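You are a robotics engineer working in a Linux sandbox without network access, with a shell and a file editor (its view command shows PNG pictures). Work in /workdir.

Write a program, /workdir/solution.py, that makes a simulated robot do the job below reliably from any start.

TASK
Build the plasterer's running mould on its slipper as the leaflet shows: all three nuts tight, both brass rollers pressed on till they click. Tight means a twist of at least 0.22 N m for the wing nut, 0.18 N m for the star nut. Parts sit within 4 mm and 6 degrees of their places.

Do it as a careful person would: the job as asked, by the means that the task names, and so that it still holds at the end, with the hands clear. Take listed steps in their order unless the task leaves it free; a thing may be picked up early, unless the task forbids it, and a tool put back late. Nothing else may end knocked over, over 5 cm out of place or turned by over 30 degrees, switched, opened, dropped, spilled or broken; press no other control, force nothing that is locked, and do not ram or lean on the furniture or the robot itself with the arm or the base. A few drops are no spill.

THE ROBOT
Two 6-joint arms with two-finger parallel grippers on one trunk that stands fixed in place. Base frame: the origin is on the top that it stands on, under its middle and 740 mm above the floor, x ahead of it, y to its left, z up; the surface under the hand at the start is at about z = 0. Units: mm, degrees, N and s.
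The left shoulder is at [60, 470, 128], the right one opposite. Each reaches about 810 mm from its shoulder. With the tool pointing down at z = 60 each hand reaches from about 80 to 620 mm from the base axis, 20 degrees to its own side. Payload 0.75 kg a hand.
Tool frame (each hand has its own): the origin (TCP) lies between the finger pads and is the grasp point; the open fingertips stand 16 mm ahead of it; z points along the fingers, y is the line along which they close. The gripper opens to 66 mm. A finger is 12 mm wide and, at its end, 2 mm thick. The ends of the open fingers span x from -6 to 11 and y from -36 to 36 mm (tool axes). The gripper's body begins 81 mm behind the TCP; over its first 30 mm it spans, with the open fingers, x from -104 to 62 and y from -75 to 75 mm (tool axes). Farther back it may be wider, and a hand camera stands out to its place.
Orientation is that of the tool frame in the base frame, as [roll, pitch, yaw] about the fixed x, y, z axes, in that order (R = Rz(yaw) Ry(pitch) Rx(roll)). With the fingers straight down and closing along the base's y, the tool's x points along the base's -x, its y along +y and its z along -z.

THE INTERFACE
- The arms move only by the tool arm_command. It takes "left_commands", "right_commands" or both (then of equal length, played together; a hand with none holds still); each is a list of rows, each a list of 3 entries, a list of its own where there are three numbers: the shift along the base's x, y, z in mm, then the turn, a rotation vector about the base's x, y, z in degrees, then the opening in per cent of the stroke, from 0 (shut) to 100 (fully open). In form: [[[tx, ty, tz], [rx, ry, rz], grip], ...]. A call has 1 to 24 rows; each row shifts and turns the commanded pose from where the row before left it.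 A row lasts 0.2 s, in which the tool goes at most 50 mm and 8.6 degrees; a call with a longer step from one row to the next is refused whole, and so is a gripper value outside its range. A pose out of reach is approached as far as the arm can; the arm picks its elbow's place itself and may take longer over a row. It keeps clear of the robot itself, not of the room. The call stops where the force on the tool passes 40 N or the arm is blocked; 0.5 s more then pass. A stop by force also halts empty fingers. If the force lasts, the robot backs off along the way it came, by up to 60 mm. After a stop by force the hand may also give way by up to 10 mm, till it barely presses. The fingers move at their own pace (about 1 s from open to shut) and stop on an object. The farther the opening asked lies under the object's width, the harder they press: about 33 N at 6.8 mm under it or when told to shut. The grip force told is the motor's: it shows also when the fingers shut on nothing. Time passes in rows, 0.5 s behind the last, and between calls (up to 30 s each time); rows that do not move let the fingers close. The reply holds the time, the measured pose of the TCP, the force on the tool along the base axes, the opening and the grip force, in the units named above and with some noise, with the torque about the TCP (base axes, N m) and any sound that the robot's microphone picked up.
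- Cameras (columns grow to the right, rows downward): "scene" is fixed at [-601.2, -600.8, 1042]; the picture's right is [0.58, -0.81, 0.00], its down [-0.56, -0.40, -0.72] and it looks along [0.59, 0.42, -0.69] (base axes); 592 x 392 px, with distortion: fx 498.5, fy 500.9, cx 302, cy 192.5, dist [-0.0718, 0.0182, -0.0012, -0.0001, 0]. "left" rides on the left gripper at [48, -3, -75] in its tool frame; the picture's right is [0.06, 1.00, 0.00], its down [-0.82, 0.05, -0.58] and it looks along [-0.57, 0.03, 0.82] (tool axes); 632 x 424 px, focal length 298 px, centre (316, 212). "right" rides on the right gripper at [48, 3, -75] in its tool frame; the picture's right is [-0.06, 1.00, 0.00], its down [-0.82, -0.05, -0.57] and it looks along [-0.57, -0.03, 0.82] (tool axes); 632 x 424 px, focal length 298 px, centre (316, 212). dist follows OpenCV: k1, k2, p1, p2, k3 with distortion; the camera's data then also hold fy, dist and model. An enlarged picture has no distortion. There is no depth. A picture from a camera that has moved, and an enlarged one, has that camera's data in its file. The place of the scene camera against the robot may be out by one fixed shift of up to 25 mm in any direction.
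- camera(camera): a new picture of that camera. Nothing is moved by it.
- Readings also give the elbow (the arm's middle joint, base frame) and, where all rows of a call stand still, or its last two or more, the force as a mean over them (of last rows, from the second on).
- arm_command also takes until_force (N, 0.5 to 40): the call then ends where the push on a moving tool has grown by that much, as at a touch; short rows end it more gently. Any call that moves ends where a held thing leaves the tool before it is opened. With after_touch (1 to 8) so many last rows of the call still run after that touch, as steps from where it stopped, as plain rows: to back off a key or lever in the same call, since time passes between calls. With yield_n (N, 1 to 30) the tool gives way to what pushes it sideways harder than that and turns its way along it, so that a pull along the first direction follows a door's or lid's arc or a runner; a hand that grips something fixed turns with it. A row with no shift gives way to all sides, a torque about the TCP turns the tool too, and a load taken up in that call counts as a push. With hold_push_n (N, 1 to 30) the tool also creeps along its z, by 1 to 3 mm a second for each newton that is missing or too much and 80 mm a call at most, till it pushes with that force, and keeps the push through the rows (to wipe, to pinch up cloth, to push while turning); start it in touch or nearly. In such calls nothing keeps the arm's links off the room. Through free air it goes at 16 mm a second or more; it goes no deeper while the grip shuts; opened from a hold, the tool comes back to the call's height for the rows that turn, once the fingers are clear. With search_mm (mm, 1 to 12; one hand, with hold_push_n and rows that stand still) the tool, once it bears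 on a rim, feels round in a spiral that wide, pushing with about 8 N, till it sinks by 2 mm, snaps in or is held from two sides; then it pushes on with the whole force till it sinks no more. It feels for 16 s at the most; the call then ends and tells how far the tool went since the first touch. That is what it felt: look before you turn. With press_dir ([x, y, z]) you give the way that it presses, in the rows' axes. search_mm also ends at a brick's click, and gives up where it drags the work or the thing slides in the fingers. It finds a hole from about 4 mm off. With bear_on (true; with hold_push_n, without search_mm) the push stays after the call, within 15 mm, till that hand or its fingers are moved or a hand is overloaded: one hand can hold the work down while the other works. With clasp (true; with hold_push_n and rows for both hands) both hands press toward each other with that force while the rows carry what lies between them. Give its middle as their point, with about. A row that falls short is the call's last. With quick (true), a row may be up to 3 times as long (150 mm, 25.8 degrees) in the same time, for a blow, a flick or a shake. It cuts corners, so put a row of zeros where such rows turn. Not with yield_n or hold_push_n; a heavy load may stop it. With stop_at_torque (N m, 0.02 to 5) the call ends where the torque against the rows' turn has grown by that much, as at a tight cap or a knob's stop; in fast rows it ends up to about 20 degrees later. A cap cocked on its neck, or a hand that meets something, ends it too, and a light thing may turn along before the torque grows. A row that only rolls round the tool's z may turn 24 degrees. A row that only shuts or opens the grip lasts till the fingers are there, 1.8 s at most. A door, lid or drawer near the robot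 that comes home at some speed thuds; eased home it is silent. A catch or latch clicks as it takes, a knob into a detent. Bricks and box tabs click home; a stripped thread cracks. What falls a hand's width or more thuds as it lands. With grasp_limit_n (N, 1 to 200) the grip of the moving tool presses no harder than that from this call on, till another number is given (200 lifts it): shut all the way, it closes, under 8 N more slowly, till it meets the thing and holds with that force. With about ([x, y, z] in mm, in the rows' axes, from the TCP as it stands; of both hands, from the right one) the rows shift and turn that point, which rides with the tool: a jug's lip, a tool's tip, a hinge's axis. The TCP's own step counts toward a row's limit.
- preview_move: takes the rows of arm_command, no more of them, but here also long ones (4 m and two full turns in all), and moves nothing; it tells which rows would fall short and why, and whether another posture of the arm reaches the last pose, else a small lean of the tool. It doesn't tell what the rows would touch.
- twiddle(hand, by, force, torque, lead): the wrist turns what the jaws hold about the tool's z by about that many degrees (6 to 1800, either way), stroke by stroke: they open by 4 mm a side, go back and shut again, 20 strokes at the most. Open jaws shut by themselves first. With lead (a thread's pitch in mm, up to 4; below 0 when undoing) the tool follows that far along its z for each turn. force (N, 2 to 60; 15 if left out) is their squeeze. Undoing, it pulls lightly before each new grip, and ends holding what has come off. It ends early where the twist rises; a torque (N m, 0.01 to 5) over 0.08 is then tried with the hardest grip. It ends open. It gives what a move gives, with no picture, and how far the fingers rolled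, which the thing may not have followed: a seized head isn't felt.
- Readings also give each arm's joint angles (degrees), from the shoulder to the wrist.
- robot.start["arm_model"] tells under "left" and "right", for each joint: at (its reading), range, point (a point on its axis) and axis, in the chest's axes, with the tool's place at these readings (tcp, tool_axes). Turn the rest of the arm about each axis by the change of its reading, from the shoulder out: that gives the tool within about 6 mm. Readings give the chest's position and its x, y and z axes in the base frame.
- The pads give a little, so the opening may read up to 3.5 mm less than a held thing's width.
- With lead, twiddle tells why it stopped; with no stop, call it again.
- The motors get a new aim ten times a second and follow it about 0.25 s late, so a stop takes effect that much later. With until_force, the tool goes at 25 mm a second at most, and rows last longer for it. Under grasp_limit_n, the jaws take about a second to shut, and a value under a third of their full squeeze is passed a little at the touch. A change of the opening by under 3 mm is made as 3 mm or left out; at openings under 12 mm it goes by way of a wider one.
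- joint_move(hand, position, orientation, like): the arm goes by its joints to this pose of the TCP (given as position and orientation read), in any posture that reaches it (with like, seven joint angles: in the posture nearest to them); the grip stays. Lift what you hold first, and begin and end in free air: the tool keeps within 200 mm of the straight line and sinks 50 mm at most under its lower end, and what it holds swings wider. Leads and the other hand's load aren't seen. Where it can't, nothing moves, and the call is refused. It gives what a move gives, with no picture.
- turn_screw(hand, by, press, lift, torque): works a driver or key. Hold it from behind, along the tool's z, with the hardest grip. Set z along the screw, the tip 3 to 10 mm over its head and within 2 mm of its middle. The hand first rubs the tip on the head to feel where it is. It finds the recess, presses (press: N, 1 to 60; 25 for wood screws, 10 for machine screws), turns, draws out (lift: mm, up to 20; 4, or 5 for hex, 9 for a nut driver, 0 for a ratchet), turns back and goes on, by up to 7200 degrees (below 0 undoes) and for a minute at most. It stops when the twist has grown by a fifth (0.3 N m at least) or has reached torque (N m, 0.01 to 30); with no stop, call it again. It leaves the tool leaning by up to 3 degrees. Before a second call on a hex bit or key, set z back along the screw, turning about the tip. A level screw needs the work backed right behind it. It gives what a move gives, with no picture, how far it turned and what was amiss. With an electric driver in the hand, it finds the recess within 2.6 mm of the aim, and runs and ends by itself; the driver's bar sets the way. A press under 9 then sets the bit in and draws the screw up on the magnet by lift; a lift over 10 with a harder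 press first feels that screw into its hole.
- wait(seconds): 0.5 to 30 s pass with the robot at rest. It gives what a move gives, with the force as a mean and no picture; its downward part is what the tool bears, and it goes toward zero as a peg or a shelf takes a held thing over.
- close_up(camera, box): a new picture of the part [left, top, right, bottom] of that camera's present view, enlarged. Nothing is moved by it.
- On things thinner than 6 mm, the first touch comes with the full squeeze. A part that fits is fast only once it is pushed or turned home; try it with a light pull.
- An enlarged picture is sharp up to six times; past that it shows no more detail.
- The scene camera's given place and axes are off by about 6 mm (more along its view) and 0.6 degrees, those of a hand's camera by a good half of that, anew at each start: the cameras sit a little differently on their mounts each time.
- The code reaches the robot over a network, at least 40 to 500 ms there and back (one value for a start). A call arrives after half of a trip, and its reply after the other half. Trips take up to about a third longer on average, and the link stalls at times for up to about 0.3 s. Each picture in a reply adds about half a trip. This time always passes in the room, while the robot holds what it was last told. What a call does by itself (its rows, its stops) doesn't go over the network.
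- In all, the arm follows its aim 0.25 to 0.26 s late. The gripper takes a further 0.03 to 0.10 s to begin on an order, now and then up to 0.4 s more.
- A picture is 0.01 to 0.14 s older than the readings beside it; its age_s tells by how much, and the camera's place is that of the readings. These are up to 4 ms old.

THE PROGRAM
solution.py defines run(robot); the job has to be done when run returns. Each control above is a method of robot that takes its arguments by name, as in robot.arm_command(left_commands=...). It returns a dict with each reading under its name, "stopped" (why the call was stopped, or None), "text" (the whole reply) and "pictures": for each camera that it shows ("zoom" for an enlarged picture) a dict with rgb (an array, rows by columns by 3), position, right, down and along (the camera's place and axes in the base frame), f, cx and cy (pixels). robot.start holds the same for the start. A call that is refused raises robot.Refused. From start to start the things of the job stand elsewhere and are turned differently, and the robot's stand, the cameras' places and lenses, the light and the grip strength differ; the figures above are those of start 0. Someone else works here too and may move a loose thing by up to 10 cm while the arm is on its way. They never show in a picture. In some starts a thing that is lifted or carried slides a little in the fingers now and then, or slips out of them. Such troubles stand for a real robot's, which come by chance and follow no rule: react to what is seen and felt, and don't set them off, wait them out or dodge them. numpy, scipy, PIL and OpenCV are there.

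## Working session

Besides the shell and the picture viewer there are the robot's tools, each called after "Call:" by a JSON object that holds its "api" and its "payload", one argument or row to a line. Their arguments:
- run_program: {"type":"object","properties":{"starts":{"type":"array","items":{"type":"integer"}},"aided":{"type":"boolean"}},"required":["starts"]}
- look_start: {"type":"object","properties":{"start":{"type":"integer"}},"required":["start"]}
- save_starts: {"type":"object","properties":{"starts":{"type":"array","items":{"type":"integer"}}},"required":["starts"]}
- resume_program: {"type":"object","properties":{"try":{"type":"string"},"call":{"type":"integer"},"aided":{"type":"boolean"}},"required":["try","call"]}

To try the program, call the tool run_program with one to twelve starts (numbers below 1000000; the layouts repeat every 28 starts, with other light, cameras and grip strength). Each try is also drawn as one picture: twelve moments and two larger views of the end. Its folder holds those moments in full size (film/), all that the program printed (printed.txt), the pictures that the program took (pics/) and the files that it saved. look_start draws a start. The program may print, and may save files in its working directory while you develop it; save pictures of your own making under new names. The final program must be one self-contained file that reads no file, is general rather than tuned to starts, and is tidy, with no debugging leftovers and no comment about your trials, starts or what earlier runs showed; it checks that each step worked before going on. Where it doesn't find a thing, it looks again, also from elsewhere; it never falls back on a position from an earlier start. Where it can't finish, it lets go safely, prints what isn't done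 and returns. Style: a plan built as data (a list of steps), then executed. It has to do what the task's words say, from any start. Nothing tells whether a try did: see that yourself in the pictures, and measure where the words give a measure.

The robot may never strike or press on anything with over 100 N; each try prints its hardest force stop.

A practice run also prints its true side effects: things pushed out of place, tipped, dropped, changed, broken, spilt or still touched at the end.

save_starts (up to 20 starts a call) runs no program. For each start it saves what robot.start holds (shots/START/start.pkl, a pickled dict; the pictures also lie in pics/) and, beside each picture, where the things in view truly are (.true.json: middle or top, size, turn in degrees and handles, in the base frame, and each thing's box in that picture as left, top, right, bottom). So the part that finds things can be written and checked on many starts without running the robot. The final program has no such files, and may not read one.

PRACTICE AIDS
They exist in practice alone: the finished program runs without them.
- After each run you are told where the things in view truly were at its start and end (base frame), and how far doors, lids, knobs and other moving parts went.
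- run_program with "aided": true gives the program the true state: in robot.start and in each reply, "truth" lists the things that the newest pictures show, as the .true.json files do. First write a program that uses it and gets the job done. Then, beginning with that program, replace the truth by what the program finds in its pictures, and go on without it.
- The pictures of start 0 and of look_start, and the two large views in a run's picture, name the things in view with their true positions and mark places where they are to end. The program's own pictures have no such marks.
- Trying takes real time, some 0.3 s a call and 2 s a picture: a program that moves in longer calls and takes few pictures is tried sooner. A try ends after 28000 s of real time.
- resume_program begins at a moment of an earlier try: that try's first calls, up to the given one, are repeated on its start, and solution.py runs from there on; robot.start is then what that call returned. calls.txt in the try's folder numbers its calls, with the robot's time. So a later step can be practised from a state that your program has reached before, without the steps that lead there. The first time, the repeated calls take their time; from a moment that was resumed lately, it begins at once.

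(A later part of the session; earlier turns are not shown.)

```bash
cd /workdir && cat src/c_sight.py src/d_belief.py
```

```text
# ---------------------------------------------------------------- seeing

class Picture:
    """A picture with its lens. The camera's axes are right, down and along."""

    def __init__(self, data):
        self.rgb = np.ascontiguousarray(data["rgb"])
        self.f = float(data["f"])
        self.centre = np.array([data["cx"], data["cy"]], float) - 0.5
        self.size = np.array(self.rgb.shape[1::-1])
        axes = Rotation.from_matrix(np.array([data["right"], data["down"], data["along"]]).T).as_matrix()
        self.told = pose(data["position"], axes)
        self.smooth = cv2.GaussianBlur(self.rgb.astype(np.float32), (0, 0), 0.6)

    def project(self, camera, points):
        p = at(inv(camera), points)
        return self.centre + self.f * p[..., :2] / np.maximum(p[..., 2:], 1.0), p[..., 2]

    def rays(self, camera, pixels):
        """Base-frame rays, each one unit deep."""
        d = (np.asarray(pixels, float) - self.centre) / self.f
        return np.concatenate([d, np.ones_like(d[..., :1])], -1) @ camera[:3, :3].T

    def on_level(self, camera, pixels, z):
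        rays = self.rays(camera, pixels)
        return camera[:3, 3] + rays * ((z - camera[2, 3]) / np.minimum(rays[..., 2:], -1e-3))

    def holds(self, pixels, margin=0):
        return ((pixels >= margin) & (pixels <= self.size - 1 - margin)).all(-1)


def sample(image, pixels):
    pixels = pixels.astype(np.float32)
    return cv2.remap(image, pixels[..., 0], pixels[..., 1], cv2.INTER_LINEAR, borderMode=cv2.BORDER_REPLICATE)


def cast(bodies, eye, rays):
    """What each ray meets first among (solids, pose) bodies: depth, body, stuff and face normal."""
    depth = np.full(len(rays), np.inf)
    which = np.full(len(rays), -1)
    stuff = np.full(len(rays), BENCH)
    normal = np.tile(Z, (len(rays), 1))
    for k, (solids, T) in enumerate(bodies):
        local, start = rays @ T[:3, :3], at(inv(T), eye)
        directions = unit(local)
        for solid in solids if len(rays) else ():
            away = solid.middle - start
            slack = away @ away - solid.radius ** 2
            near = np.flatnonzero(directions @ away > np.sqrt(slack)) if slack > 0 else np.arange(len(rays))
            if len(near):
                t, face = solid.hit(start, local[near])
                first = t < depth[near] - 1e-4
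                near = near[first]
                depth[near], which[near], stuff[near] = t[first], k, solid.stuff
                normal[near] = solid.normals[face[first]] @ T[:3, :3].T
    return depth, which, stuff, normal


class Outline:
    """Points on the edges that a body should show among others, with the stuffs on their near and far sides."""

    def __init__(self, picture, camera, body, others, spacing=4.0):
        eye, found, (solids, T) = camera[:3, 3], [np.zeros((0, 6))], body
        start = at(inv(T), eye)
        for solid in solids:
            front = (solid.normals @ start > solid.offsets)[solid.faces]
            shown = (front[:, 0] != front[:, 1]) | (front[:, 0] & solid.creased)
            edges = np.flatnonzero(front[:, 0] & (solid.faces[:, 0] < 2) if solid.sharp == LIDS else shown)
            if solid.sharp == BLUNT or not len(edges):
                continue
            ends = at(T, solid.corners)[solid.ends[edges]]
            pixels, depth = picture.project(camera, ends)
            length = np.minimum(np.linalg.norm(pixels[:, 1] - pixels[:, 0], axis=1), 1500) * (depth.max(1) > 15)
            counts = np.diff(np.r_[0, np.floor(np.cumsum(length) / spacing + 0.5)]).astype(int)
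            e = np.repeat(np.arange(len(edges)), counts)
            share = (np.arange(len(e)) - np.repeat(np.cumsum(counts) - counts, counts) + 0.5) / counts[e]
            along = ends[e, 1] - ends[e, 0]
            found.append(np.c_[ends[e, 0] + share[:, None] * along, unit(along)])
        found = np.vstack(found)
        found = found[at(inv(camera), found[:, :3])[:, 2] > 15]
        found = found[picture.holds(picture.project(camera, found[:, :3])[0], 4)]
        points, n = found[:, :3], len(found)
        pixels, depth = picture.project(camera, points)
        tangent = unit(picture.project(camera, points + 0.1 * found[:, 3:6])[0] - pixels)
        across = tangent[:, ::-1] * (1, -1)
        probes = pixels + np.array([0, -0.7, 0.7, -2.5, 2.5, -5, 5])[:, None, None] * across
        far, _, stuff, normal = (a.reshape(7, n, *a.shape[1:]) for a in
                                 cast([body] + others, eye, picture.rays(camera, probes.reshape(-1, 2))))
        plain = (stuff[1] == stuff[3]) & (stuff[2] == stuff[4])
        same = (stuff[1] == stuff[2]) & (((normal[1] * normal[2]).sum(1) > 0.6) | np.isin(stuff[1], (BLACK, BRASS, ROBOT)))
        keep = (far[0] > depth - 0.6) & plain & ~same & ((stuff != ROBOT).all(0) | (solids[0].stuff == ROBOT))
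        swap = (far[2] < far[1])[keep, None]
        self.points, self.pixels, self.depth = points[keep], pixels[keep], depth[keep]
        self.across = np.where(swap, -across[keep], across[keep])
        self.stuff = np.where(swap, stuff[2:0:-1, keep].T, stuff[1:3, keep].T)


# Typical log(red / green), log(blue / green) and log brightness of each stuff.
TINTS = np.array([[0.17, -0.38, 5.1], [0.52, -0.43, 4.5], [0.3, -0.4, 4.9], [0.03, -0.05, 4.8], [0.03, -0.05, 4.5],
                  [-0.2, -0.22, 4.5], [0.35, -1.1, 4.7], [0.05, -0.03, 3.4], [0.2, -0.2, 3.2], [0.05, -0.1, 2.8],
                  [0.04, -0.1, 5.3], [0.03, -0.05, 4.8]])
SURE_SHADE = np.isin(np.arange(len(TINTS)), (BLACK, HOLE, ROBOT))


def tints(rgb):
    logs = np.log(rgb + 8.0)
    return np.stack([logs[..., 0] - logs[..., 1], logs[..., 2] - logs[..., 1], np.log(rgb.mean(-1) + 12.0)], -1)


def edge_merit(near, far, stuff):
    """How well the tints on both sides of an edge (points by trials by 3) suit the stuffs there; 0 to 1.
    A thing's own tint with its shadow beyond suits as well, and steel may mirror any colour."""
    change, expected = far - near, TINTS[stuff[:, 1]] - TINTS[stuff[:, 0]]
    shaded = SURE_SHADE[stuff].any(1)
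    colour = expected[:, :2] * ~shaded[:, None]
    size = np.linalg.norm(colour, axis=1)
    hue = (change[..., :2] * unit(colour)[:, None]).sum(-1) / np.clip(0.36 * size, 0.07, 0.2)[:, None]
    shade = np.where(shaded[:, None], change[..., 2] * np.sign(expected[:, 2:]) / 0.6, np.abs(change[..., 2]) / 0.3)
    share = np.where(size > 0.12, 0.65, 0.0)[:, None]
    likeness = np.exp(-((near[..., :2] - TINTS[stuff[:, :1], :2]) ** 2).sum(-1) / 0.06) * ~shaded[:, None]
    shadow = likeness * np.tanh(-change[..., 2] / 0.4)
    mirror = 0.6 * (stuff[:, :1] == STEEL) * np.tanh(np.abs(change[..., 2]) / 0.5)
    return np.maximum(np.maximum(share * np.tanh(hue) + (1 - share) * np.tanh(shade), shadow), mirror)


def edge_profiles(picture, outline, reach):
    """Merit and steepness at half-pixel steps across each outline point."""
    steps = np.arange(-2 * reach - 5, 2 * reach + 6) / 2
    spots = outline.pixels[:, None] + steps[None, :, None] * outline.across[:, None]
    along = (outline.across[:, ::-1] * (1, -1))[:, None]
    rgb = sum(sample(picture.smooth, spots + k * along) for k in (-1.2, 0, 1.2)) / 3
    tint, colour = tints(rgb), rgb - rgb.mean(2, keepdims=True)
    near, far = np.dstack([tint[:, :-10, :2], tint[:, 2:-8, 2]]), np.dstack([tint[:, 10:, :2], tint[:, 8:-2, 2]])
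    slopes = np.dstack([rgb[:, 6:-4] - rgb[:, 4:-6], colour[:, 8:-2] - colour[:, 2:-8]])
    return steps[5:-5], edge_merit(near, far, outline.stuff) * picture.holds(spots[:, 5:-5], 1), np.linalg.norm(slopes, axis=2)


def find_edges(picture, outline, reach):
    """How far across each outline point its edge lies, in pixels, and how clear that edge is."""
    steps, merit, steep = edge_profiles(picture, outline, reach)
    peak = (steep[:, 1:-1] >= steep[:, :-2]) & (steep[:, 1:-1] > steep[:, 2:])
    rating = merit[:, 1:-1] * peak * np.tanh(steep[:, 1:-1] / 12) * (steep[:, 1:-1] / steep.max(1, keepdims=True).clip(1)) ** 0.3
    best = (rating * (1 - 0.4 * (steps[1:-1] / reach) ** 2)).argmax(1)
    rows = np.arange(len(best))
    a, b, c = (steep[rows, best + k] for k in range(3))
    return steps[best + 1] + 0.25 * (a - c) / np.minimum(a - 2 * b + c, -1e-6).clip(None, -np.abs(a - c) / 2), rating[rows, best]


def pixel_rows(picture, camera, points):
    """How each point's column and row change with each base-frame twist of its body."""
    p = at(inv(camera), points)
    g = (np.eye(3)[:2] - (p[:, :2] / p[:, 2:])[:, :, None] * Z) * (picture.f / p[:, 2, None, None]) @ camera[:3, :3].T
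    return np.concatenate([g, np.cross(points[:, None], g)], 2)


def edge_rows(picture, camera, points, across):
    return np.einsum("ni,nij->nj", across, pixel_rows(picture, camera, points))


def seek(picture, outline, spread, rng, tries=1500):
    """The best match of an outline whose pixels move by spread @ z, for z of unit variance: an annealed search."""
    chosen = rng.permutation(len(outline.pixels))[:220]
    pixels, across, stuff = outline.pixels[chosen, None], outline.across[chosen, None], outline.stuff[chosen]
    _, sizes, ways = np.linalg.svd(spread[chosen].reshape(2 * len(chosen), -1), full_matrices=False)
    sizes = sizes / np.sqrt(len(chosen))
    ways, sizes = ways[sizes > 0.3][:9], sizes[sizes > 0.3][:9]
    if not len(sizes):
        return np.zeros(spread.shape[2])
    basis = spread[chosen] @ ways.T
    z = rng.normal(size=(2 * tries, len(sizes))) * 1.15
    z[0] = 0
    gaps = np.geomspace(max(sizes[0] / 3.5, 2.0), 1.3, 6)
    for gap in gaps:
        tint = tints(cv2.GaussianBlur(picture.smooth, (0, 0), 0.45 * gap))
        spots = pixels + (basis @ z.T).transpose(0, 2, 1)
        merit = edge_merit(sample(tint, spots - gap * across), sample(tint, spots + gap * across), stuff)
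        score = np.where(picture.holds(spots), merit, 0.3).mean(0) - 0.004 * (z ** 2).sum(1)
        best = z[np.argsort(-score)[:tries // 25]]
        jitter = np.minimum(0.8 * gap / sizes, 0.7) * rng.uniform(0.15, 1, (tries, 1))
        z = np.vstack([best, best[rng.integers(len(best), size=tries)] + rng.normal(size=(tries, len(sizes))) * jitter])
    return best[0] @ ways


Match = namedtuple("Match", "step weight pull quality count")


def match(picture, camera, body, others, spread, rng):
    """Fit a body to a picture's edges, by a step from its pose that has the covariance spread beforehand.
    Gives that step, the information (weight and pull) that the edges hold about it, and the share of them that was seen."""
    solids, T = body
    step, root, prior = np.zeros(6), np.linalg.cholesky(spread), np.linalg.inv(spread)

    def outline(spacing):
        return Outline(picture, camera, (solids, T @ nudge(step)), others, spacing)

    edges = outline(6.0)
    if len(edges.points) < 8:
        return None
    scale = picture.f / np.median(edges.depth)
    spacing = np.clip(len(edges.points) / 40, 2.5, 12)
    for share in (1.0, 0.3):
        swing = pixel_rows(picture, camera, edges.points) @ twists(T @ nudge(step)) @ root * share
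        if len(swing) >= 8 and np.sqrt((swing ** 2).sum((1, 2)).mean()) > 2.0:
            step = step + share * root @ seek(picture, edges, swing, rng)
            edges = outline(spacing)
    blur = np.hypot(0.45, 0.12 * scale)
    for reach in (7, 5, 4, 3.5):
        edges = outline(spacing)
        if len(edges.points) < 12:
            return None
        offsets, clear = find_edges(picture, edges, int(np.ceil(reach * blur)))
        rows = edge_rows(picture, camera, edges.points, edges.across) @ twists(T @ nudge(step))
        change = np.zeros(6)
        for width in (0.7 * reach, 0.5 * reach, 0.4 * reach):
            misses = (offsets - rows @ change) / blur
            weights = clear / (1 + (misses / width) ** 2) ** 2 / blur ** 2 * min(1, 40 / len(rows))
            weight = rows.T @ (rows * weights[:, None])
            change = np.linalg.solve(weight + prior, rows.T @ (weights * offsets) - prior @ step)
        step = step + change
    telling = np.where((edges.stuff[:, 0] == edges.stuff[:, 1]) | (edges.stuff == GLINT).any(1), 0.3, 1.0)
    quality = float(np.average((clear > 0.25) & (np.abs(misses) < 2), weights=telling))
    return Match(step, weight, (weight + prior) @ step, quality, telling.sum())


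# ---------------------------------------------------------------- what is known

class Belief:
    """One Gaussian estimate of the arms' errors, the cameras' mounts and the things' poses."""

    def __init__(self):
        self.cov, self.members = np.zeros((0, 0)), []

    def enrol(self, member, spreads):
        self.members.append(member)
        self.cov = block_diag(self.cov, np.diag(np.square(spreads)))
        return slice(len(self.cov) - len(spreads), len(self.cov))

    def between(self, body, frame):
        """How the unknowns move a body against a frame, as steps in the body's own axes."""
        return np.linalg.solve(twists(body.pose), body.rows() - (0 if frame is None else frame.rows()))

    def spread(self, body, frame, play=(0.12, 0.12, 0.12, 0.06, 0.06, 0.06)):
        rows = self.between(body, frame)
        return rows @ self.cov @ rows.T + np.diag(np.square(play))

    def learn(self, body, frame, spread, found):
        """Take in a match of the body against the frame, in rounds, since the step may be a large one."""
        rows = self.between(body, frame)
        play = spread - rows @ self.cov @ rows.T
        step = (spread - play) @ np.linalg.solve(np.eye(6) + found.weight @ spread, found.pull)
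        wanted = inv(frame.pose) @ body.pose @ nudge(step)
        miss = step + play @ np.linalg.solve(np.eye(6) + found.weight @ spread, found.pull)
        for _ in range(3):
            change = self.cov @ rows.T @ np.linalg.solve(rows @ self.cov @ rows.T + play, miss)
            for member in self.members:
                member.correct(change[member.slots])
            rows, miss = self.between(body, frame), step_of(inv(body.pose) @ frame.pose @ wanted)
        lever = self.cov @ rows.T
        self.cov -= lever @ np.linalg.solve(np.eye(6) + found.weight @ (rows @ lever + play), found.weight) @ lever.T
        self.cov = (self.cov + self.cov.T) / 2


class Body:
    """Solids that rest on the bench (no parent), on another body or in a hand."""

    def __init__(self, belief, name, solids):
        self.belief, self.name, self.solids = belief, name, solids
        self.parent, self.local, self.placed = None, np.eye(4), False
        self.slots = belief.enrol(self, np.zeros(6))

    @property
    def known(self):
        return self.placed and getattr(self.parent, "known", True)

    @property
    def pose(self):
        return self.local if self.parent is None else self.parent.pose @ self.local

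    @property
    def shape(self):
        return self.solids, self.pose

    def rows(self):
        rows = np.zeros((6, len(self.belief.cov))) if self.parent is None else self.parent.rows()
        rows[:, self.slots] += twists(self.pose)
        return rows

    def correct(self, step):
        """Go by a screw motion, and leave the doubt about the pose as it was for the parent."""
        change = pose(turn(step[3:] / 2) @ step[:3], turn(step[3:]))
        self.local = self.local @ change
        carry, cov = np.linalg.solve(twists(change), twists(np.eye(4))), self.belief.cov
        cov[self.slots] = carry @ cov[self.slots]
        cov[:, self.slots] = cov[:, self.slots] @ carry.T

    def put(self, parent, T, spreads, frame=None):
        """Start afresh from this pose, unsure by the spreads along and about a frame's axes."""
        self.parent, self.placed = parent, True
        self.local = T if parent is None else inv(parent.pose) @ T
        self.belief.cov[self.slots] = self.belief.cov[:, self.slots] = 0
        self.loosen(spreads, frame)

    def lose(self):
        """Keep its pose only as a hint of where to look for it."""
        self.put(None, self.pose, np.zeros(6))
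        self.placed = False

    def loosen(self, spreads, frame=None):
        root = np.diag(np.array(spreads, float))
        if frame is not None:
            root = np.linalg.solve(twists(self.pose), twists(frame) @ root)
        self.belief.cov[self.slots, self.slots] += root @ root.T
```

```bash
cd /workdir && cat src/e_arm.py src/f_cell.py
```

```text
# ---------------------------------------------------------------- an arm

class Trouble(Exception):
    """A step didn't go as planned."""


OPEN = 66.1
JOINT_ERROR = (1.0, 1.0, 1.0, 2.5, 2.5, 2.5)
BASE_ERROR = (4.0, 3.0, 1.5)
DRIFT = np.array([0.8, 0.8, 0.8, 0.2, 0.2, 0.2])
STIFFNESS = np.array([43.0, 265.0, 227.0, 10.4, 37.0, 10.4])
MOUNT_ERROR = (3.5, 3.5, 3.5, 0.35, 0.35, 0.35)
HAND_SKIN, LINK_SKIN = skin(HAND, 12), skin(LINK, 24)
FINGER_SKIN = np.vstack([skin(finger_shape(8)[0::4], 4.5), skin(finger_shape(8), 10)])


def finger_skin(opening):
    return FINGER_SKIN + np.outer(np.sign(FINGER_SKIN[:, 1]), Y) * (opening - 8) / 2


def give(q):
    """How far each joint's aim lies off its reading by gravity, and how much more either way by friction."""
    forearm = np.sin(np.radians(q[1] + q[2]))
    sag = -np.array([0, 0.97 * np.sin(np.radians(q[1] + 31)) + 0.33 * forearm, 0.39 * forearm, 0, 0, 0])
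    return sag, np.array([0.16, 0.11 + 0.64 * abs(sag[1]), 0.48, 0.13, 0.19, 0.14])


def reading(reply, side):
    axes = Rotation.from_euler("xyz", reply[side + "_orientation"], degrees=True).as_matrix()
    return pose(reply[side + "_position"], axes)


class Arm:
    """An arm: where it truly is for its readings, and how to get it somewhere in spite of its friction."""

    def __init__(self, cell, side):
        self.cell, self.side, self.belief = cell, side, cell.belief
        self.sign = 1 if side == "left" else -1
        self.shoulder = np.array([60.0, 470.0 * self.sign, 128.0])
        self.errors = np.zeros(15)
        self.slots = self.belief.enrol(self, np.r_[JOINT_ERROR, BASE_ERROR, DRIFT])
        start = cell.robot.start
        self.read = reading(start, side)
        self.q = inverse(self.shoulder, self.read)
        self.aim = inverse(self.shoulder, pose(self.read[:3, 3] + 5 * Z, downward(0)))
        self.doubt = np.full(6, 0.05)
        self.opening = self.grip = OPEN
        self.load, self.clamp, self.short = None, 0.0, False
        self.fingers = Body(self.belief, "fingers", finger_shape(OPEN))
        self.fingers.put(self, self.pose, np.zeros(6))
        self.view = Picture(start["pictures"][side])
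        self.mount = inv(self.read) @ self.view.told
        self.camera = Body(self.belief, "camera", [])
        self.camera.put(self, self.pose @ self.mount, MOUNT_ERROR)

    def chain(self, q):
        T, points, axes = forward(self.shoulder + self.errors[6:9], q + self.errors[:6])
        return T @ nudge(self.errors[9:]), points, axes

    @property
    def pose(self):
        return self.chain(self.q)[0]

    def joints(self, T):
        """The readings at which the tool truly has this pose."""
        return inverse(self.shoulder + self.errors[6:9], T @ inv(nudge(self.errors[9:]))) - self.errors[:6]

    def rows(self):
        T, points, axes = self.chain(self.q)
        rows = np.zeros((6, len(self.belief.cov)))
        rows[:, self.slots] = np.c_[np.radians(np.c_[np.cross(points, axes), axes].T), np.eye(6)[:, :3], twists(T)]
        return rows

    def correct(self, step):
        self.errors += step

    def links(self, q):
        """The poses of the tool, the forearm and the upper arm."""
        T, points, axes = self.chain(q)
        poses = [T]
        for a, b in ((points[2], points[3]), (points[1], points[2])):
            poses.append(pose(a, np.c_[unit(b - a), axes[1], np.cross(unit(b - a), axes[1])]))
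        return poses

    def spare(self, q, opening):
        """How far the hand stays outside the zone that the robot keeps clear round its own shoulder."""
        T = forward(self.shoulder, q)[0]
        if norm(T[:2, 3] - self.shoulder[:2]) > 330:
            return 100.0
        points = at(T, np.vstack([finger_skin(opening), HAND_SKIN]))
        out = np.linalg.norm(points[:, :2] - self.shoulder[:2], axis=1)
        return float(np.hypot(out, 1.33 * (points[:, 2] - 47).clip(0)).min() - 109)

    def shapes(self):
        tool, forearm, upper = self.links(self.q)
        return [(self.fingers.solids, tool), (HAND, tool), (LINK, forearm), (LINK, upper)]

    def note(self, read, opening=None):
        """Take a new reading. What was learnt of the error near the last pose fades with the way gone."""
        step = step_of(inv(self.read) @ read)
        keep = np.exp(-norm(step[:3]) / 500 - norm(step[3:]) / 150)
        drift = slice(self.slots.stop - 6, self.slots.stop)
        self.errors[9:] *= keep
        self.belief.cov[drift] *= keep
        self.belief.cov[:, drift] *= keep
        self.belief.cov[drift, drift] += np.diag(DRIFT ** 2 * (1 - keep ** 2))
        self.read, self.q = read, inverse(self.shoulder, read)
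        if opening is not None and opening != self.opening:
            self.opening, self.fingers.solids = opening, finger_shape(opening)

    def snap(self, box=None):
        robot = self.cell.robot
        reply = robot.camera(camera=self.side) if box is None else robot.close_up(camera=self.side, box=box)
        picture = Picture(reply["pictures"][self.side if box is None else "zoom"])
        self.note(picture.told @ inv(self.mount))
        return picture

    def send(self, rows, **options):
        """Play (shift, turn) rows at the present grip; gives the last reply."""
        share = float(np.clip(100 * self.grip / OPEN, 0, 100))
        rows = [[[float(v) for v in shift], [float(v) for v in spin], share] for shift, spin in rows]
        for first in range(0, len(rows), 24):
            reply = self.cell.call("arm_command", **{self.side + "_commands": rows[first:first + 24]}, **options)
            if reply["stopped"]:
                break
        self.short = "out of reach" in reply["text"]
        for arm in self.cell.arms if reply["stopped"] else [self] * self.short:
            arm.aim, arm.doubt = arm.q + give(arm.q)[0] * (not reply["stopped"]), np.full(6, 0.5)
        if self.load is not None and (self.opening < 0.6 * self.clamp - 1 or "left the tool" in str(reply["stopped"])):
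            thing, self.load = self.load, None
            thing.lose()
            raise Trouble("the %s slipped out of the fingers" % thing.name)
        return reply

    def pause(self, rows=1, **options):
        return self.send([(np.zeros(3), np.zeros(3))] * rows, **options)

    def set_grip(self, width, **options):
        self.grip = width
        return self.pause(**options)

    def strain(self, force, point):
        """The degrees by which each joint's aim has to lead for a force at a point of the tool's frame."""
        T, points, axes = self.chain(self.q)
        return np.degrees(np.cross(axes, at(T, point) - points) @ force / 1000 / STIFFNESS)

    def follow(self, path, pace=30.0, free=True, push=np.zeros(6), **options):
        """Go through joint readings, leading each joint by its sag, its friction and a push.
        A free move shows where the robot's aim really lies."""
        last, aims, way = self.q, [self.aim], np.zeros(6)
        for q in path:
            going = np.abs(q - last) > 0.05
            way = np.where(going, np.sign(q - last), way)
            last = np.where(going, q, last)
            sag, play = give(q)
            aims.append(q + sag + way * (play - 0.04) + push)
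        poses = [forward(self.shoulder, aims[0])[0]]
        for a, b in zip(aims, aims[1:]):
            count = int(np.abs(b - a).max() > 0.005)
            new = []
            while count:
                new = [forward(self.shoulder, a + (b - a) * k / count)[0] for k in range(1, count + 1)]
                steps = np.array([step_of(inv(A) @ B) for A, B in zip(poses[-1:] + new, new)])
                excess = max(np.linalg.norm(steps[:, :3], axis=1).max() / pace, np.linalg.norm(steps[:, 3:], axis=1).max() / 8.3)
                if excess <= 1:
                    break
                count = int(count * excess) + 1
            poses += new
        self.aim = aims[-1]
        before = poses[max(len(poses) - 2, 0)]
        easing = (0.55, 0.87) if norm(before[:3, 3] - poses[-1][:3, 3]) > 14 else ()
        poses = (poses[:-1] or poses) + [blend(before, poses[-1], share) for share in easing] + poses[-1:]
        reply = self.send([(B[:3, 3] - A[:3, 3], turn_of(B[:3, :3] @ A[:3, :3].T)) for A, B in zip(poses, poses[1:])], **options)
        self.doubt += 0.001 + 0.0003 * np.abs(aims[-1] - aims[0]).max()
        if free and not reply["stopped"] and not self.short:
            miss = self.q - path[-1]
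            gain = self.doubt / (self.doubt + 0.035) * ((way != 0) | (np.abs(miss) > 0.15))
            self.aim = self.aim + gain * np.clip(miss, -2, 2)
            self.doubt = self.doubt * (1 - gain) + 0.1 * miss ** 2 * (np.abs(miss) > 0.5)
        return reply

    def bear(self, force, point=(3.15, 0, 15.5)):
        """Push with a force from where the hand stands; with none, it stands easy."""
        lead = self.strain(np.array(force, float), point)
        lead += np.clip(4 * lead, -1, 1) * give(self.q)[1]
        return self.follow([self.q], free=False, push=lead)

    def roll(self, by, rate=23.0, **options):
        """Turn the hand round its own axis by the last joint alone."""
        count, axis = int(abs(by) / rate) + 1, forward(self.shoulder, self.aim)[0][:3, 2]
        self.aim = self.aim + np.eye(6)[5] * by
        return self.send([(np.zeros(3), axis * by / count)] * count, **options)

    def straight(self, T, spacing=8.0):
        """Joint readings along the straight way to a pose."""
        start = self.pose
        step = step_of(inv(start) @ T)
        count = int(max(norm(step[:3]) / spacing, norm(step[3:]) / 6)) + 1
        return [np.clip(self.joints(blend(start, T, k / count)), JOINT_LOW, JOINT_HIGH) for k in range(1, count + 1)]

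    def line(self, T, pace=12.0, **options):
        return self.follow(self.straight(T, 0.8 * pace), pace + 8, **options)

    def settle(self, T, within=0.8, point=(0, 0, 8), tries=8):
        """Ease a point of the tool's frame to where the pose has it; tells whether it got there."""
        for left in range(tries, -1, -1):
            miss = at(T, point) - at(self.pose, point)
            if norm(miss * (1, 1, 0.6)) < within and norm(turn_of(T[:3, :3] @ self.pose[:3, :3].T)) < 0.5 + within:
                return True
            if left:
                self.line(T)
        return False


# ---------------------------------------------------------------- the work cell

SHAPES = {"slipper": slipper_shape(), "stock": stock_shape(), "template": template_shape(), "brace": brace_shape(),
          "washer": washer_shape(), "wing nut": wing_shape(), "star nut": star_shape(), "roller": roller_shape(),
          "tray": tray_shape(), "socket": socket_shape(), "hanger": hanger_shape(), "leaflet": leaflet_shape()}
SKINS = {kind: skin(solids, 30 if kind == "leaflet" else 7) for kind, solids in SHAPES.items()}
PAIRED = ("brace", "washer", "wing nut", "roller")
SIZE_ERROR = 0.4
TRUNK = (trunk_shape(), np.eye(4))


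class Cell:
    """The robot among the things: looking at them, and moving between them without touching any."""

    def __init__(self, robot):
        self.robot, self.belief, self.rng = robot, Belief(), np.random.default_rng(0)
        self.left, self.right = self.arms = Arm(self, "left"), Arm(self, "right")
        self.things = [Body(self.belief, kind, solids) for kind, solids in SHAPES.items()
                       for _ in range(2 if kind in PAIRED else 1)]
        for arm in self.arms:
            self.fit(arm.view, arm, arm.fingers)

    def all(self, kind):
        return [thing for thing in self.things if thing.name == kind]

    def one(self, kind):
        return self.all(kind)[0]

    def other(self, arm):
        return self.right if arm is self.left else self.left

    def call(self, control, **arguments):
        reply = getattr(self.robot, control)(**arguments)
        for arm in self.arms:
            arm.note(reading(reply, arm.side), reply[arm.side + "_opening"])
        return reply

    def around(self, arm, *skip):
        """The shapes of all that is in an arm's way."""
        return ([thing.shape for thing in self.things if thing.known and thing not in skip]
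                + self.other(arm).shapes() + [TRUNK])

    def landmarks(self, thing):
        """The larger things near a thing, which show where a camera is."""
        return [body for body in self.things if body.name in ("slipper", "tray", "stock", "brace")
                and body is not thing and body.known and not isinstance(body.parent, Arm)
                and norm(body.pose[:3, 3] - thing.pose[:3, 3]) < 200]

    # ---- looking

    def measure(self, picture, arm, thing, slack=np.zeros(6), hint=np.zeros((6, 6)), more=()):
        """Match a thing, and more solids with it, in a picture; a hint is information that narrows the search."""
        others = self.around(arm, thing) + ([] if thing is arm.fingers else [arm.fingers.shape])
        sight = at(inv(thing.pose), arm.camera.pose[:3, 3]) * SIZE_ERROR / np.ptp(SKINS.get(thing.name, [0, 400]), axis=0).max()
        spread = self.belief.spread(thing, arm.camera) + np.diag(np.square(slack))
        spread[:3, :3] += np.outer(sight, sight)
        narrowed = np.linalg.inv(np.linalg.inv(spread) + hint)
        return match(picture, arm.camera.pose, (thing.solids + list(more), thing.pose), others, narrowed, self.rng), spread

    def fit(self, picture, arm, thing, slack=None):
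        """Learn a thing's pose from a picture. True if it is seen, False if it is missed, None if it is out of sight.
        With a slack it is also looked for that much farther off."""
        found, spread = self.measure(picture, arm, thing)
        if found is None or found.count < 15:
            return None
        surprise = found.step @ np.linalg.solve(spread, found.step)
        good = found.quality >= 0.6 and surprise < min(6 + found.count / 8, 20)
        if slack is not None and (not good or found.quality < 0.8):
            wider, wide = self.measure(picture, arm, thing, np.array(slack, float))
            if wider is not None and wider.count >= 15 and wider.quality >= max(0.6, found.quality + 0.12 * good):
                thing.loosen(slack)
                found, spread, good = wider, wide, True
        if good:
            self.belief.learn(thing, arm.camera, spread, found)
        return good

    def frame(self, arm, points):
        """The box of a hand camera's view round some points; None where enlarging would gain little."""
        p = at(inv(arm.camera.pose), points)
        size = arm.view.size.astype(float)
        pixels = arm.view.project(arm.camera.pose, points)[0]
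        share = max((np.ptp(pixels, axis=0) / size).max() * 1.25, arm.view.f / np.median(p[:, 2]) / 5.5, 1 / 6)
        if share > 0.8 or p[:, 2].min() < 20:
            return None
        middle = np.clip((pixels.min(0) + pixels.max(0)) / 2, size * share / 2, size * (1 - share / 2))
        return [int(v) for v in np.r_[middle - size * share / 2, middle + size * share / 2]]

    def look(self, arm, things, points=None, slacks={}):
        """Take a picture, enlarged round the points if given, and fit the things in it in turn."""
        picture = arm.snap(None if points is None else self.frame(arm, points))
        return {thing: self.fit(picture, arm, thing, slacks.get(thing)) for thing in things if thing.known}

    # ---- keeping clear

    def room(self, arm, path, obstacles, opening=None, load=None, within=25.0, floor=0.0):
        """The least gaps that an arm keeps along joint readings: that of fingers and load, and that of the rest."""
        opening = arm.opening if opening is None else opening
        tips = np.vstack([finger_skin(opening)] + ([] if load is None else [load]))
        poses = [arm.links(q) for q in path]
        groups = (np.vstack([at(p[0], tips) for p in poses]),
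                  np.vstack([at(p[0], HAND_SKIN) for p in poses] + [at(p[1], LINK_SKIN) for p in poses]))
        fingers, rest = (min(gaps(points, obstacles, within).min(), points[:, 2].min() - floor) for points in groups)
        return np.array([fingers, min(rest, 9 + min(arm.spare(q, opening) for q in path))])

    def sweep(self, arm, a, b):
        count = int(np.abs((b - a) * (9, 9, 6, 5, 5, 2)).sum() / 14) + 2
        return np.linspace(a, b, count)

    def raised(self, arm, q):
        """Ways of getting higher from a posture: straight up, or by the shoulder alone."""
        T, ways = arm.chain(q)[0], [(0.0, q)]
        for rise in (25, 50, 80, 115, 155, 200, 260):
            up = arm.joints(moved(T, Z * rise))
            if joint_room(up) > -0.1 and np.abs(up - q).max() < 75:
                ways.append((rise, up))
            swung = q - np.eye(6)[1] * np.degrees(rise / max(norm(T[:2, 3] - arm.shoulder[:2]), 200))
            if joint_room(swung) > -0.1:
                ways.append((1.3 * rise + 10, swung))
        return ways

    def route(self, arm, goal):
        """Joint readings that lead to the goal clear of everything, as low as can be; None if there are none."""
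        obstacles = self.around(arm, arm.load)
        load = None if arm.load is None else at(arm.load.local, SKINS[arm.load.name])
        start = np.clip(arm.q, JOINT_LOW, JOINT_HIGH)
        wanted = np.array([14.0, 16.0])
        ends = [np.minimum(self.room(arm, [q], obstacles, load=load) - 1.5, wanted) for q in (start, goal)]
        known = {}

        def clear(a, b, least):
            key = (a.tobytes(), b.tobytes(), least.tobytes())
            if key not in known:
                steps = self.sweep(arm, a, b)
                known[key] = all((self.room(arm, steps[k::4], obstacles, load=load, within=16) >= least).all()
                                 for k in (2, 0, 1, 3) if len(steps) > k)
            return known[key]

        pairs = sorted(((ra + rb, a, b) for ra, a in self.raised(arm, start) for rb, b in self.raised(arm, goal)),
                       key=lambda pair: pair[0])
        for margin in (wanted, 0.4 * wanted):
            for rise, a, b in pairs:
                least = np.minimum(margin, np.minimum(ends[0] if a is start else margin, ends[1] if b is goal else margin))
                if norm((b - a) * (9, 9, 6, 5, 5, 2)) > 90:
                    least = np.maximum(least, 0.6 * margin)
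                if clear(start, a, np.minimum(ends[0], margin)) and clear(b, goal, np.minimum(ends[1], margin)) and clear(a, b, least):
                    return [a, b, goal]
        for _ in range(150):
            _, a, b = pairs[self.rng.integers(len(pairs))]
            via = np.clip((a + b) / 2 + self.rng.normal(size=6) * (15, 15, 20, 25, 25, 25) - (0, 12, 0, 0, 0, 0), JOINT_LOW, JOINT_HIGH)
            least = np.minimum(0.5 * wanted, np.minimum(*ends))
            if all(clear(p, q, least) for p, q in ((start, a), (b, goal), (a, via), (via, b))):
                return [a, via, b, goal]
        return None

    def travel(self, arm, T):
        goal = np.clip(arm.joints(T), JOINT_LOW, JOINT_HIGH)
        path = self.route(arm, goal)
        if path is None and not self.parked(self.other(arm)):
            self.park(self.other(arm))
            path = self.route(arm, goal)
        if path is None:
            raise Trouble("the %s arm has no clear way" % arm.side)
        reply = arm.follow(path)
        if reply["stopped"] or norm(arm.pose[:3, 3] - T[:3, 3]) > 25:
            raise Trouble("the %s arm was held up on its way: %s" % (arm.side, reply["stopped"]))

    def home(self, arm):
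        return pose((330, 400 * arm.sign, 300), downward(-30 * arm.sign))

    def parked(self, arm):
        return norm(arm.pose[:3, 3] - self.home(arm)[:3, 3]) < 40

    def park(self, arm):
        if not self.parked(arm):
            path = self.route(arm, arm.joints(self.home(arm)))
            if path is None:
                raise Trouble("the %s arm can't get out of the way" % arm.side)
            arm.follow(path)

    def reaches(self, arm, T):
        """Whether the robot itself finds a pose clear of its own body, with a little to spare."""
        q = arm.joints(T)
        if arm.spare(q, arm.opening) > 18:
            return True
        sag, play = give(q)
        aim = q + sag + play * np.sign(q - arm.joints(moved(T, Z * 5)))
        poses = [forward(arm.shoulder, a)[0] for a in np.linspace(arm.aim, aim, 5)]
        poses[-1] = moved(poses[-1], unit((arm.shoulder - poses[-1][:3, 3]) * (1, 1, 0)) * 1.5)
        rows = [[[float(v) for v in B[:3, 3] - A[:3, 3]], [float(v) for v in turn_of(B[:3, :3] @ A[:3, :3].T)], 100.0]
                for A, B in zip(poses, poses[1:])]
        return "4" not in self.robot.preview_move(**{arm.side + "_commands": rows})["text"].split("(")[0]

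    def viewpoints(self, arm, points, distance, slopes=(25, 40, 55, 70, 85), liking=lambda ray: 0.0):
        """Tool poses from which a hand's camera sees some points, the best first."""
        points = np.atleast_2d(points)
        middle, obstacles, rated = points.mean(0), self.around(arm, arm.load), []
        for heading in range(0, 360, 15):
            for slope in slopes:
                ray = turn(Z * heading) @ turn(Y * slope) @ X
                for far in (distance, 1.3 * distance):
                    for axes, cost in ((downward(heading, slope - 55), 0.0), (downward(heading + 180, 125 - slope), 0.3)):
                        T = pose(middle - far * ray - axes @ arm.camera.local[:3, 3], axes)
                        q = arm.joints(T)
                        if joint_room(q) > 1 and q[2] > 30 and T[2, 3] > 35:
                            cost += far / distance + np.abs(q - arm.q).max() / 300 + abs(q[3]) / 150 - liking(ray)
                            rated.append((cost, len(rated), T, q))
        best = []
        for cost, _, T, q in sorted(rated)[:90]:
            eye = at(T, arm.camera.local[:3, 3])
            depth = cast(obstacles + [(arm.fingers.solids, T)], eye, unit(points - eye))[0]
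            hidden = (depth < np.linalg.norm(points - eye, axis=1) - 14).mean()
            if hidden < 0.7 and self.room(arm, [q], obstacles).min() >= 20:
                best.append((cost + 4 * hidden, len(best), T))
            if len(best) >= 12:
                break
        return [T for _, _, T in sorted(best)]

    def go_and_see(self, arm, points, distance, **wishes):
        for T in self.viewpoints(arm, points, distance, **wishes)[:4]:
            if self.route(arm, arm.joints(T)) is not None and self.reaches(arm, T):
                self.travel(arm, T)
                arm.pause(2)
                return True
        return False
```

```bash
cd /workdir && cat src/f_scout.py
```

```text
# ---------------------------------------------------------------- finding things

# Mean and scatter of the tints by which stuffs are told apart at first sight, and the stuffs that look alike.
HUES = {BENCH: ((0.16, -0.28, 5.1), (0.05, 0.08, 0.3)), WOOD: ((0.42, -0.36, 4.6), (0.09, 0.1, 0.45)),
        STEEL: ((0.04, -0.07, 5.0), (0.08, 0.09, 0.45)), GREEN: ((-0.14, -0.18, 4.6), (0.06, 0.07, 0.6)),
        BRASS: ((0.27, -0.85, 4.8), (0.2, 0.3, 0.6)), BLACK: ((0.06, -0.05, 3.7), (0.07, 0.08, 0.6))}
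ALIKE = np.array([BENCH, WOOD, WOOD, STEEL, STEEL, GREEN, BRASS, BLACK, BLACK, BLACK, STEEL, STEEL])
LOOKS = {"slipper": (WOOD,), "tray": (GREEN,), "leaflet": (STEEL,), "stock": (WOOD, GREEN), "template": (STEEL, GREEN),
         "brace": (WOOD,), "star nut": (BLACK, STEEL), "roller": (BRASS,), "washer": (STEEL,), "wing nut": (STEEL,)}
HOLDERS = {"stock": ("socket", 22.0), "template": ("hanger", 14.0)}
SYMMETRY = {"washer": 10, "roller": 10, "wing nut": 180, "star nut": 60}
PEGS = np.array([(-28.0, 40.0, 18.0), (-28.0, -40.0, 18.0)])
WORKSPACE = np.array([(-70.0, -520.0), (550.0, 520.0)])
MIRRORING = ("washer", "wing nut")
FACING = ("slipper", "tray", "leaflet")
# Poses of the left hand, above all things, to look round from: x, y, z, heading and lean. The right one's mirror them.
VIEWS = [(260, 280, 310, 180, -5), (270, 200, 310, -110, 0), (250, 300, 310, -35, -10), (240, 170, 310, 100, 0),
         (180, 250, 310, -150, -5), (260, 230, 340, -35, -35), (380, 300, 320, -160, 0), (330, 150, 320, 60, 0),
         (300, 100, 320, 180, 0), (170, 260, 320, 150, 5)]
ANYWHERE = (150, 150, 0.1, 0.05, 0.05, 40)


def in_workspace(points):
    return ((points[..., :2] > WORKSPACE[0]) & (points[..., :2] < WORKSPACE[1])).all(-1)


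def likeness(tint, stuffs):
    """For each pixel, the chance that it shows one of these stuffs."""
    odds = {stuff: (1 + (((tint - mean) / scatter) ** 2).sum(-1) / 8) ** -5.5 / np.prod(scatter)
            for stuff, (mean, scatter) in HUES.items()}
    return sum(odds[stuff] for stuff in stuffs) / sum(odds.values())


def strangeness(tint, expected):
    """For each pixel, how unlike it is to the others that should show the same stuff; 0 to 1."""
    usual = np.zeros_like(tint)
    for stuff in np.unique(expected):
        usual[expected == stuff] = np.median(tint[expected == stuff], 0)
    return 1 - np.exp(-(((tint - usual) / (0.12, 0.12, 0.55)) ** 2).sum(-1))


def spread_out(points, count):
    """So many of some points, each as far as can be from those before."""
    chosen, far = [], np.linalg.norm(points - points.mean(0), axis=1)
    for _ in range(count):
        chosen.append(points[far.argmax()])
        far = np.minimum(far if len(chosen) > 1 else np.inf, np.linalg.norm(points - chosen[-1], axis=1))
    return np.array(chosen)


def pins_down(found):
    """Whether a match leaves a thing no way to slide on its support."""
    planar = found.weight[np.ix_((0, 1, 5), (0, 1, 5))] + np.diag((1e-4, 1e-4, 1e-2))
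    return np.linalg.eigvalsh(np.linalg.inv(planar)[:2, :2]).max() < 0.7 ** 2


class Scout:
    """Finding the things whose places aren't known."""

    def __init__(self, cell):
        self.cell, self.credit = cell, {}

    def missing(self):
        return [thing for kind in LOOKS for thing in self.cell.all(kind) if not thing.known]

    def supports(self, kind):
        return [body for body in map(self.cell.one, ("tray", "slipper")) if body.known and kind in SYMMETRY]

    def stances(self, kind, places):
        """The poses in which a thing rests at some (x, y, heading). A washer may sit on a peg or lean against it."""
        T = np.tile(np.eye(4), (len(places), 1, 1))
        T[:, :3, :3] = Rotation.from_rotvec(places[:, 2:] * Z, degrees=True).as_matrix()
        T[:, :2, 3], T[:, 2, 3] = places[:, :2], HOLDERS.get(kind, (None, 0.0))[1]
        for body in self.supports(kind):
            top = body.solids[0].high
            T[(np.abs(at(inv(body.pose), T[:, :3, 3]))[:, :2] < top[:2]).all(1), 2, 3] = top[2]
            for peg in at(body.pose, PEGS) if (kind, body.name) == ("washer", "tray") else ():
                away = (T[:, :3, 3] - peg) * (1, 1, 0)
                far = np.linalg.norm(away, axis=1)
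                leans = far < 17.6
                tilt = np.interp(far[leans], (11.5, 13.5, 15.1, 17.6), (38, 33, 30, 26.4))
                T[leans, :3, :3] = Rotation.from_rotvec(np.cross(Z, unit(away[leans])) * tilt[:, None], degrees=True).as_matrix()
                T[leans, :3, 3] += unit(away[leans]) * (11.5 - far[leans, None]).clip(0) + np.outer(11.25 * np.sin(np.radians(tilt)), Z)
                T[far < 6] = pose(peg)
        return T

    def propose(self, picture, arm, kind, stride=3):
        """Poses in which a thing would best account for colours that nothing known accounts for: (score, pose)."""
        cell, camera, rng = self.cell, arm.camera.pose, self.cell.rng
        grid = np.stack(np.meshgrid(*(np.arange(1, n, stride) for n in picture.size)), -1)
        rays = picture.rays(camera, grid.reshape(-1, 2))
        depth, _, stuff, _ = cast(cell.around(arm) + [arm.fingers.shape], camera[:3, 3], rays)
        robot = cv2.dilate(np.uint8(stuff == ROBOT).reshape(grid.shape[:2]), np.ones((5, 5))).ravel() > 0
        tint, explained = tints(picture.smooth[1::stride, 1::stride]).reshape(-1, 3), np.isin(ALIKE[stuff], LOOKS[kind]) | robot
        own = strangeness(tint, stuff) if kind in MIRRORING else likeness(tint, LOOKS[kind])
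        own = np.clip(1.6 * own - 0.1, 0, 1) if kind not in MIRRORING else own
        ground = picture.on_level(camera, grid.reshape(-1, 2), 0)
        explained |= (stuff == BENCH) & ~in_workspace(ground)
        value, own = (2 * own - 1) * ~explained, own * np.where(explained, 0.3, 1.0)
        holder, foot = HOLDERS.get(kind, (None, 0.0))
        points = SKINS[kind] if holder is None else np.vstack([SKINS[kind], SKINS[holder]])
        points, size = spread_out(points, 60), np.ptp(points, axis=0).max()
        points += unit(points.mean(0) - points) * min(size / 25, 5)
        circle = np.array([turn(Z * a)[:2, 0] for a in range(0, 360, 20)])

        def allowed(places):
            return in_workspace(places) & (np.abs(wrap(places[:, 2])) < (60 if kind in FACING else 181))

        def rate(places):
            T = self.stances(kind, places)
            pixels, far = picture.project(camera, points @ T[:, :3, :3].transpose(0, 2, 1) + T[:, None, :3, 3])
            middle = pixels.mean(1, keepdims=True)
            halo = middle + 1.3 * np.abs(pixels - middle).max((1, 2), keepdims=True) * circle
            within, round_it = ((p.clip(0, picture.size - 3) / stride).astype(int) @ (1, grid.shape[1]) for p in (pixels, halo))
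            shown = picture.holds(pixels) * (far < depth[within] + 8) * (far > 20)
            score = (value[within] * shown).mean(1) - own[round_it].mean(1) * (1.0 if size < 60 else 0.3)
            return score * allowed(places) * (shown.mean(1) > (0.25 if kind == "leaflet" else 0.4))

        seeds = np.flatnonzero((value > 0.3) & (rays[:, 2] < -0.15))
        if not len(seeds):
            return []
        seeds, headings = rng.choice(seeds, 40000), rng.uniform(-180, 180, 40000)
        offsets = Rotation.from_rotvec(np.outer(headings, Z), degrees=True).apply(rng.choice(points, len(seeds)))
        heights = offsets[:, 2] + foot + 8 * (kind in SYMMETRY) * rng.random(len(seeds))
        spots = camera[:3, 3] + rays[seeds] * ((heights - camera[2, 3]) / rays[seeds, 2])[:, None] - offsets
        places = np.c_[spots[:, :2], headings]
        places = places[allowed(places)][:5000]
        if not len(places):
            return []
        places = places[np.argsort(-rate(places))]
        bins = np.floor(places / (size / 3, size / 3, 360 if kind in SYMMETRY else 45))
        places = places[np.sort(np.unique(bins, axis=0, return_index=True)[1])[:60]]
        for reach in (1.0, 0.7, 0.5, 0.3, 0.2, 0.1):
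            trials = places[:, None] + rng.normal(size=(len(places), 16, 3)) * (size / 8, size / 8, 20) * reach
            trials[:, 0] = places
            scores = rate(trials.reshape(-1, 3)).reshape(-1, 16)
            places = trials[np.arange(len(places)), scores.argmax(1)]
        best, solid = [], [body.shape for body in cell.things if body.known] + [TRUNK]
        for score, T in sorted(zip(scores.max(1), self.stances(kind, places)), key=lambda pair: -pair[0]):
            like = [U for _, U in best if norm(T[:3, 3] - U[:3, 3]) < size / 4
                    and abs(wrap(heading_of(T) - heading_of(U), SYMMETRY.get(kind, 360))) < 35]
            if score > 0.05 and not like and (gaps(at(T, points), solid, 1) < -2).mean() < 0.15:
                best.append((score, T))
        return best

    def suppose(self, thing, T):
        """Note a thing as standing somewhere near this pose, in its holder if it has one."""
        if thing.name in HOLDERS:
            holder = self.cell.one(HOLDERS[thing.name][0])
            holder.put(None, T, ANYWHERE)
            thing.put(holder, T, (0.7, 0.7, 0.5, 0.5, 0.5, 0.7))
        elif tilt_of(T) > 5:
            thing.put(None, T, (150, 150, 1, 3, 3, 1), pose(T[:3, 3]))
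        else:
            thing.put(None, T, ANYWHERE)

    def try_at(self, picture, arm, thing, T):
        """Match a thing near a pose without noting anything; gives the pose tried last, the match and its spread."""
        size = np.ptp(SKINS[thing.name], axis=0).max()
        for narrow in (1.0, 0.4):
            self.suppose(thing, T)
            ray = unit(at(inv(T), arm.camera.pose[:3, 3]))
            hint = block_diag((np.eye(3) - np.outer(ray, ray)) / (2 + size / 25) ** 2, np.diag((0, 0, (15 if size < 60 else 7) ** -2.0)))
            found, spread = self.cell.measure(picture, arm, thing, hint=hint / narrow ** 2, more=thing.parent.solids if thing.parent else ())
            self.forget(thing)
            if narrow < 1 or found is None or found.quality < 0.4 or found.count < 30:
                return T, found, spread
            seen = picture.project(arm.camera.pose, at(T, found.step[:3]))[0]
            place = np.r_[picture.on_level(arm.camera.pose, seen, T[2, 3])[:2], heading_of(T @ nudge(found.step))]
            T = self.stances(thing.name, place[None])[0]

    def spot(self, picture, arm, thing):
        """Look for a thing in a picture and note it if it is clearly there. Gives the poses that looked likely."""
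        twins = [twin.pose[:3, 3] for twin in self.cell.all(thing.name) if twin.known]
        likely = [(score, T) for score, T in self.propose(picture, arm, thing.name)
                  if all(norm(T[:3, 3] - twin) > 20 for twin in twins)]
        likely = [(score, T) for score, T in likely[:6] if score > 0.5 * likely[0][0]]
        tried = []
        for score, T in likely:
            T, found, spread = self.try_at(picture, arm, thing, T)
            log('   spot', thing.name, 'score %.2f' % score, step_of(T), found and 'q %.2f n %d' % (found.quality, found.count), found and found.step)
            if found is not None and found.count >= (35 if thing.name in SYMMETRY else 80) and pins_down(found):
                tried.append((found.quality - 2 / found.count, len(tried), T, found, spread))
        if tried:
            quality, _, T, found, spread = max(tried)
            rivals = [other for other, _, U, _, _ in tried if thing.name not in PAIRED + tuple(SYMMETRY)
                      and abs(wrap(heading_of(U) - heading_of(T))) > 35]
            if quality > max([0.7] + [other + 0.12 for other in rivals]):
                self.suppose(thing, T)
                self.cell.belief.learn(thing, arm.camera, spread, found)
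                self.credit[thing] = 0
                log('   FOUND', thing.name, step_of(thing.pose))
        return likely

    def search(self, picture, arm):
        """Fit the known things in a picture, drop those that it belies, and look for the missing ones.
        Gives the places, the likeliest first, where a small one may be."""
        for thing in [thing for kind in LOOKS for thing in self.cell.all(kind) if thing.known]:
            seen = self.cell.fit(picture, arm, thing)
            self.credit[thing] = self.credit.get(thing, 9) + {True: 2, None: 0, False: -1}[seen]
            if self.credit[thing] < -1:
                self.forget(thing)
        hints = {}
        for thing in self.missing():
            if thing.name not in hints and (thing.name not in SYMMETRY or len(self.supports(thing.name)) == 2):
                likely = self.spot(picture, arm, thing)
                if not thing.known:
                    hints[thing.name] = [(score, T[:3, 3]) for score, T in likely if thing.name in SYMMETRY and score > 0.3]
        return [place for _, place in sorted(sum(hints.values(), []), key=lambda hint: -hint[0])]

    def forget(self, thing):
        for body in (thing.parent if thing.name in HOLDERS and thing.parent else thing, thing):
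            body.lose()

    def scan(self, arm):
        """Search a hand's whole view, and enlarged parts of it where small things may be."""
        cell, tray, picture, enlarged = self.cell, self.cell.one("tray"), arm.snap(), []
        hints = self.search(picture, arm)
        if tray.known and any(thing.name in MIRRORING for thing in self.missing()):
            hints.insert(0, tray.pose[:3, 3])
        for place in hints:
            wanted = any(thing.name in SYMMETRY for thing in self.missing()) and len(enlarged) < 3
            shown = picture.holds(picture.project(arm.camera.pose, place)[0], 10)
            if wanted and shown and all(norm(place - other) > 55 for other in enlarged):
                enlarged.append(place)
                self.search(arm.snap(cell.frame(arm, place + np.vstack([np.eye(3), -np.eye(3)]) * (70, 70, 20))), arm)

    def view(self, arm, x, y, z, heading, lean):
        return pose((x, y * arm.sign, z), downward(heading * arm.sign, lean))

    def look_round(self, views, enough):
        """Scan from one (arm, pose) after the other till there is enough found."""
        cell = self.cell
        for arm, T in views:
            if enough():
                break
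            cell.park(cell.other(arm))
            cell.travel(arm, T)
            arm.pause(2)
            self.scan(arm)
        return enough()

    def survey(self):
        """Find all things, from several sides even if fewer would do, since that also shows the arms' errors."""
        cell = self.cell
        for arm in cell.arms:
            arm.line(moved(arm.pose, Z * max(310 - arm.pose[2, 3], 0)), 25)
        self.look_round([(arm, self.view(arm, *view)) for arm in (cell.right, cell.left) for view in VIEWS[:3]], lambda: False)
        self.look_round([(arm, self.view(arm, *view)) for arm in cell.arms for view in VIEWS[3:]], lambda: not self.missing())
```

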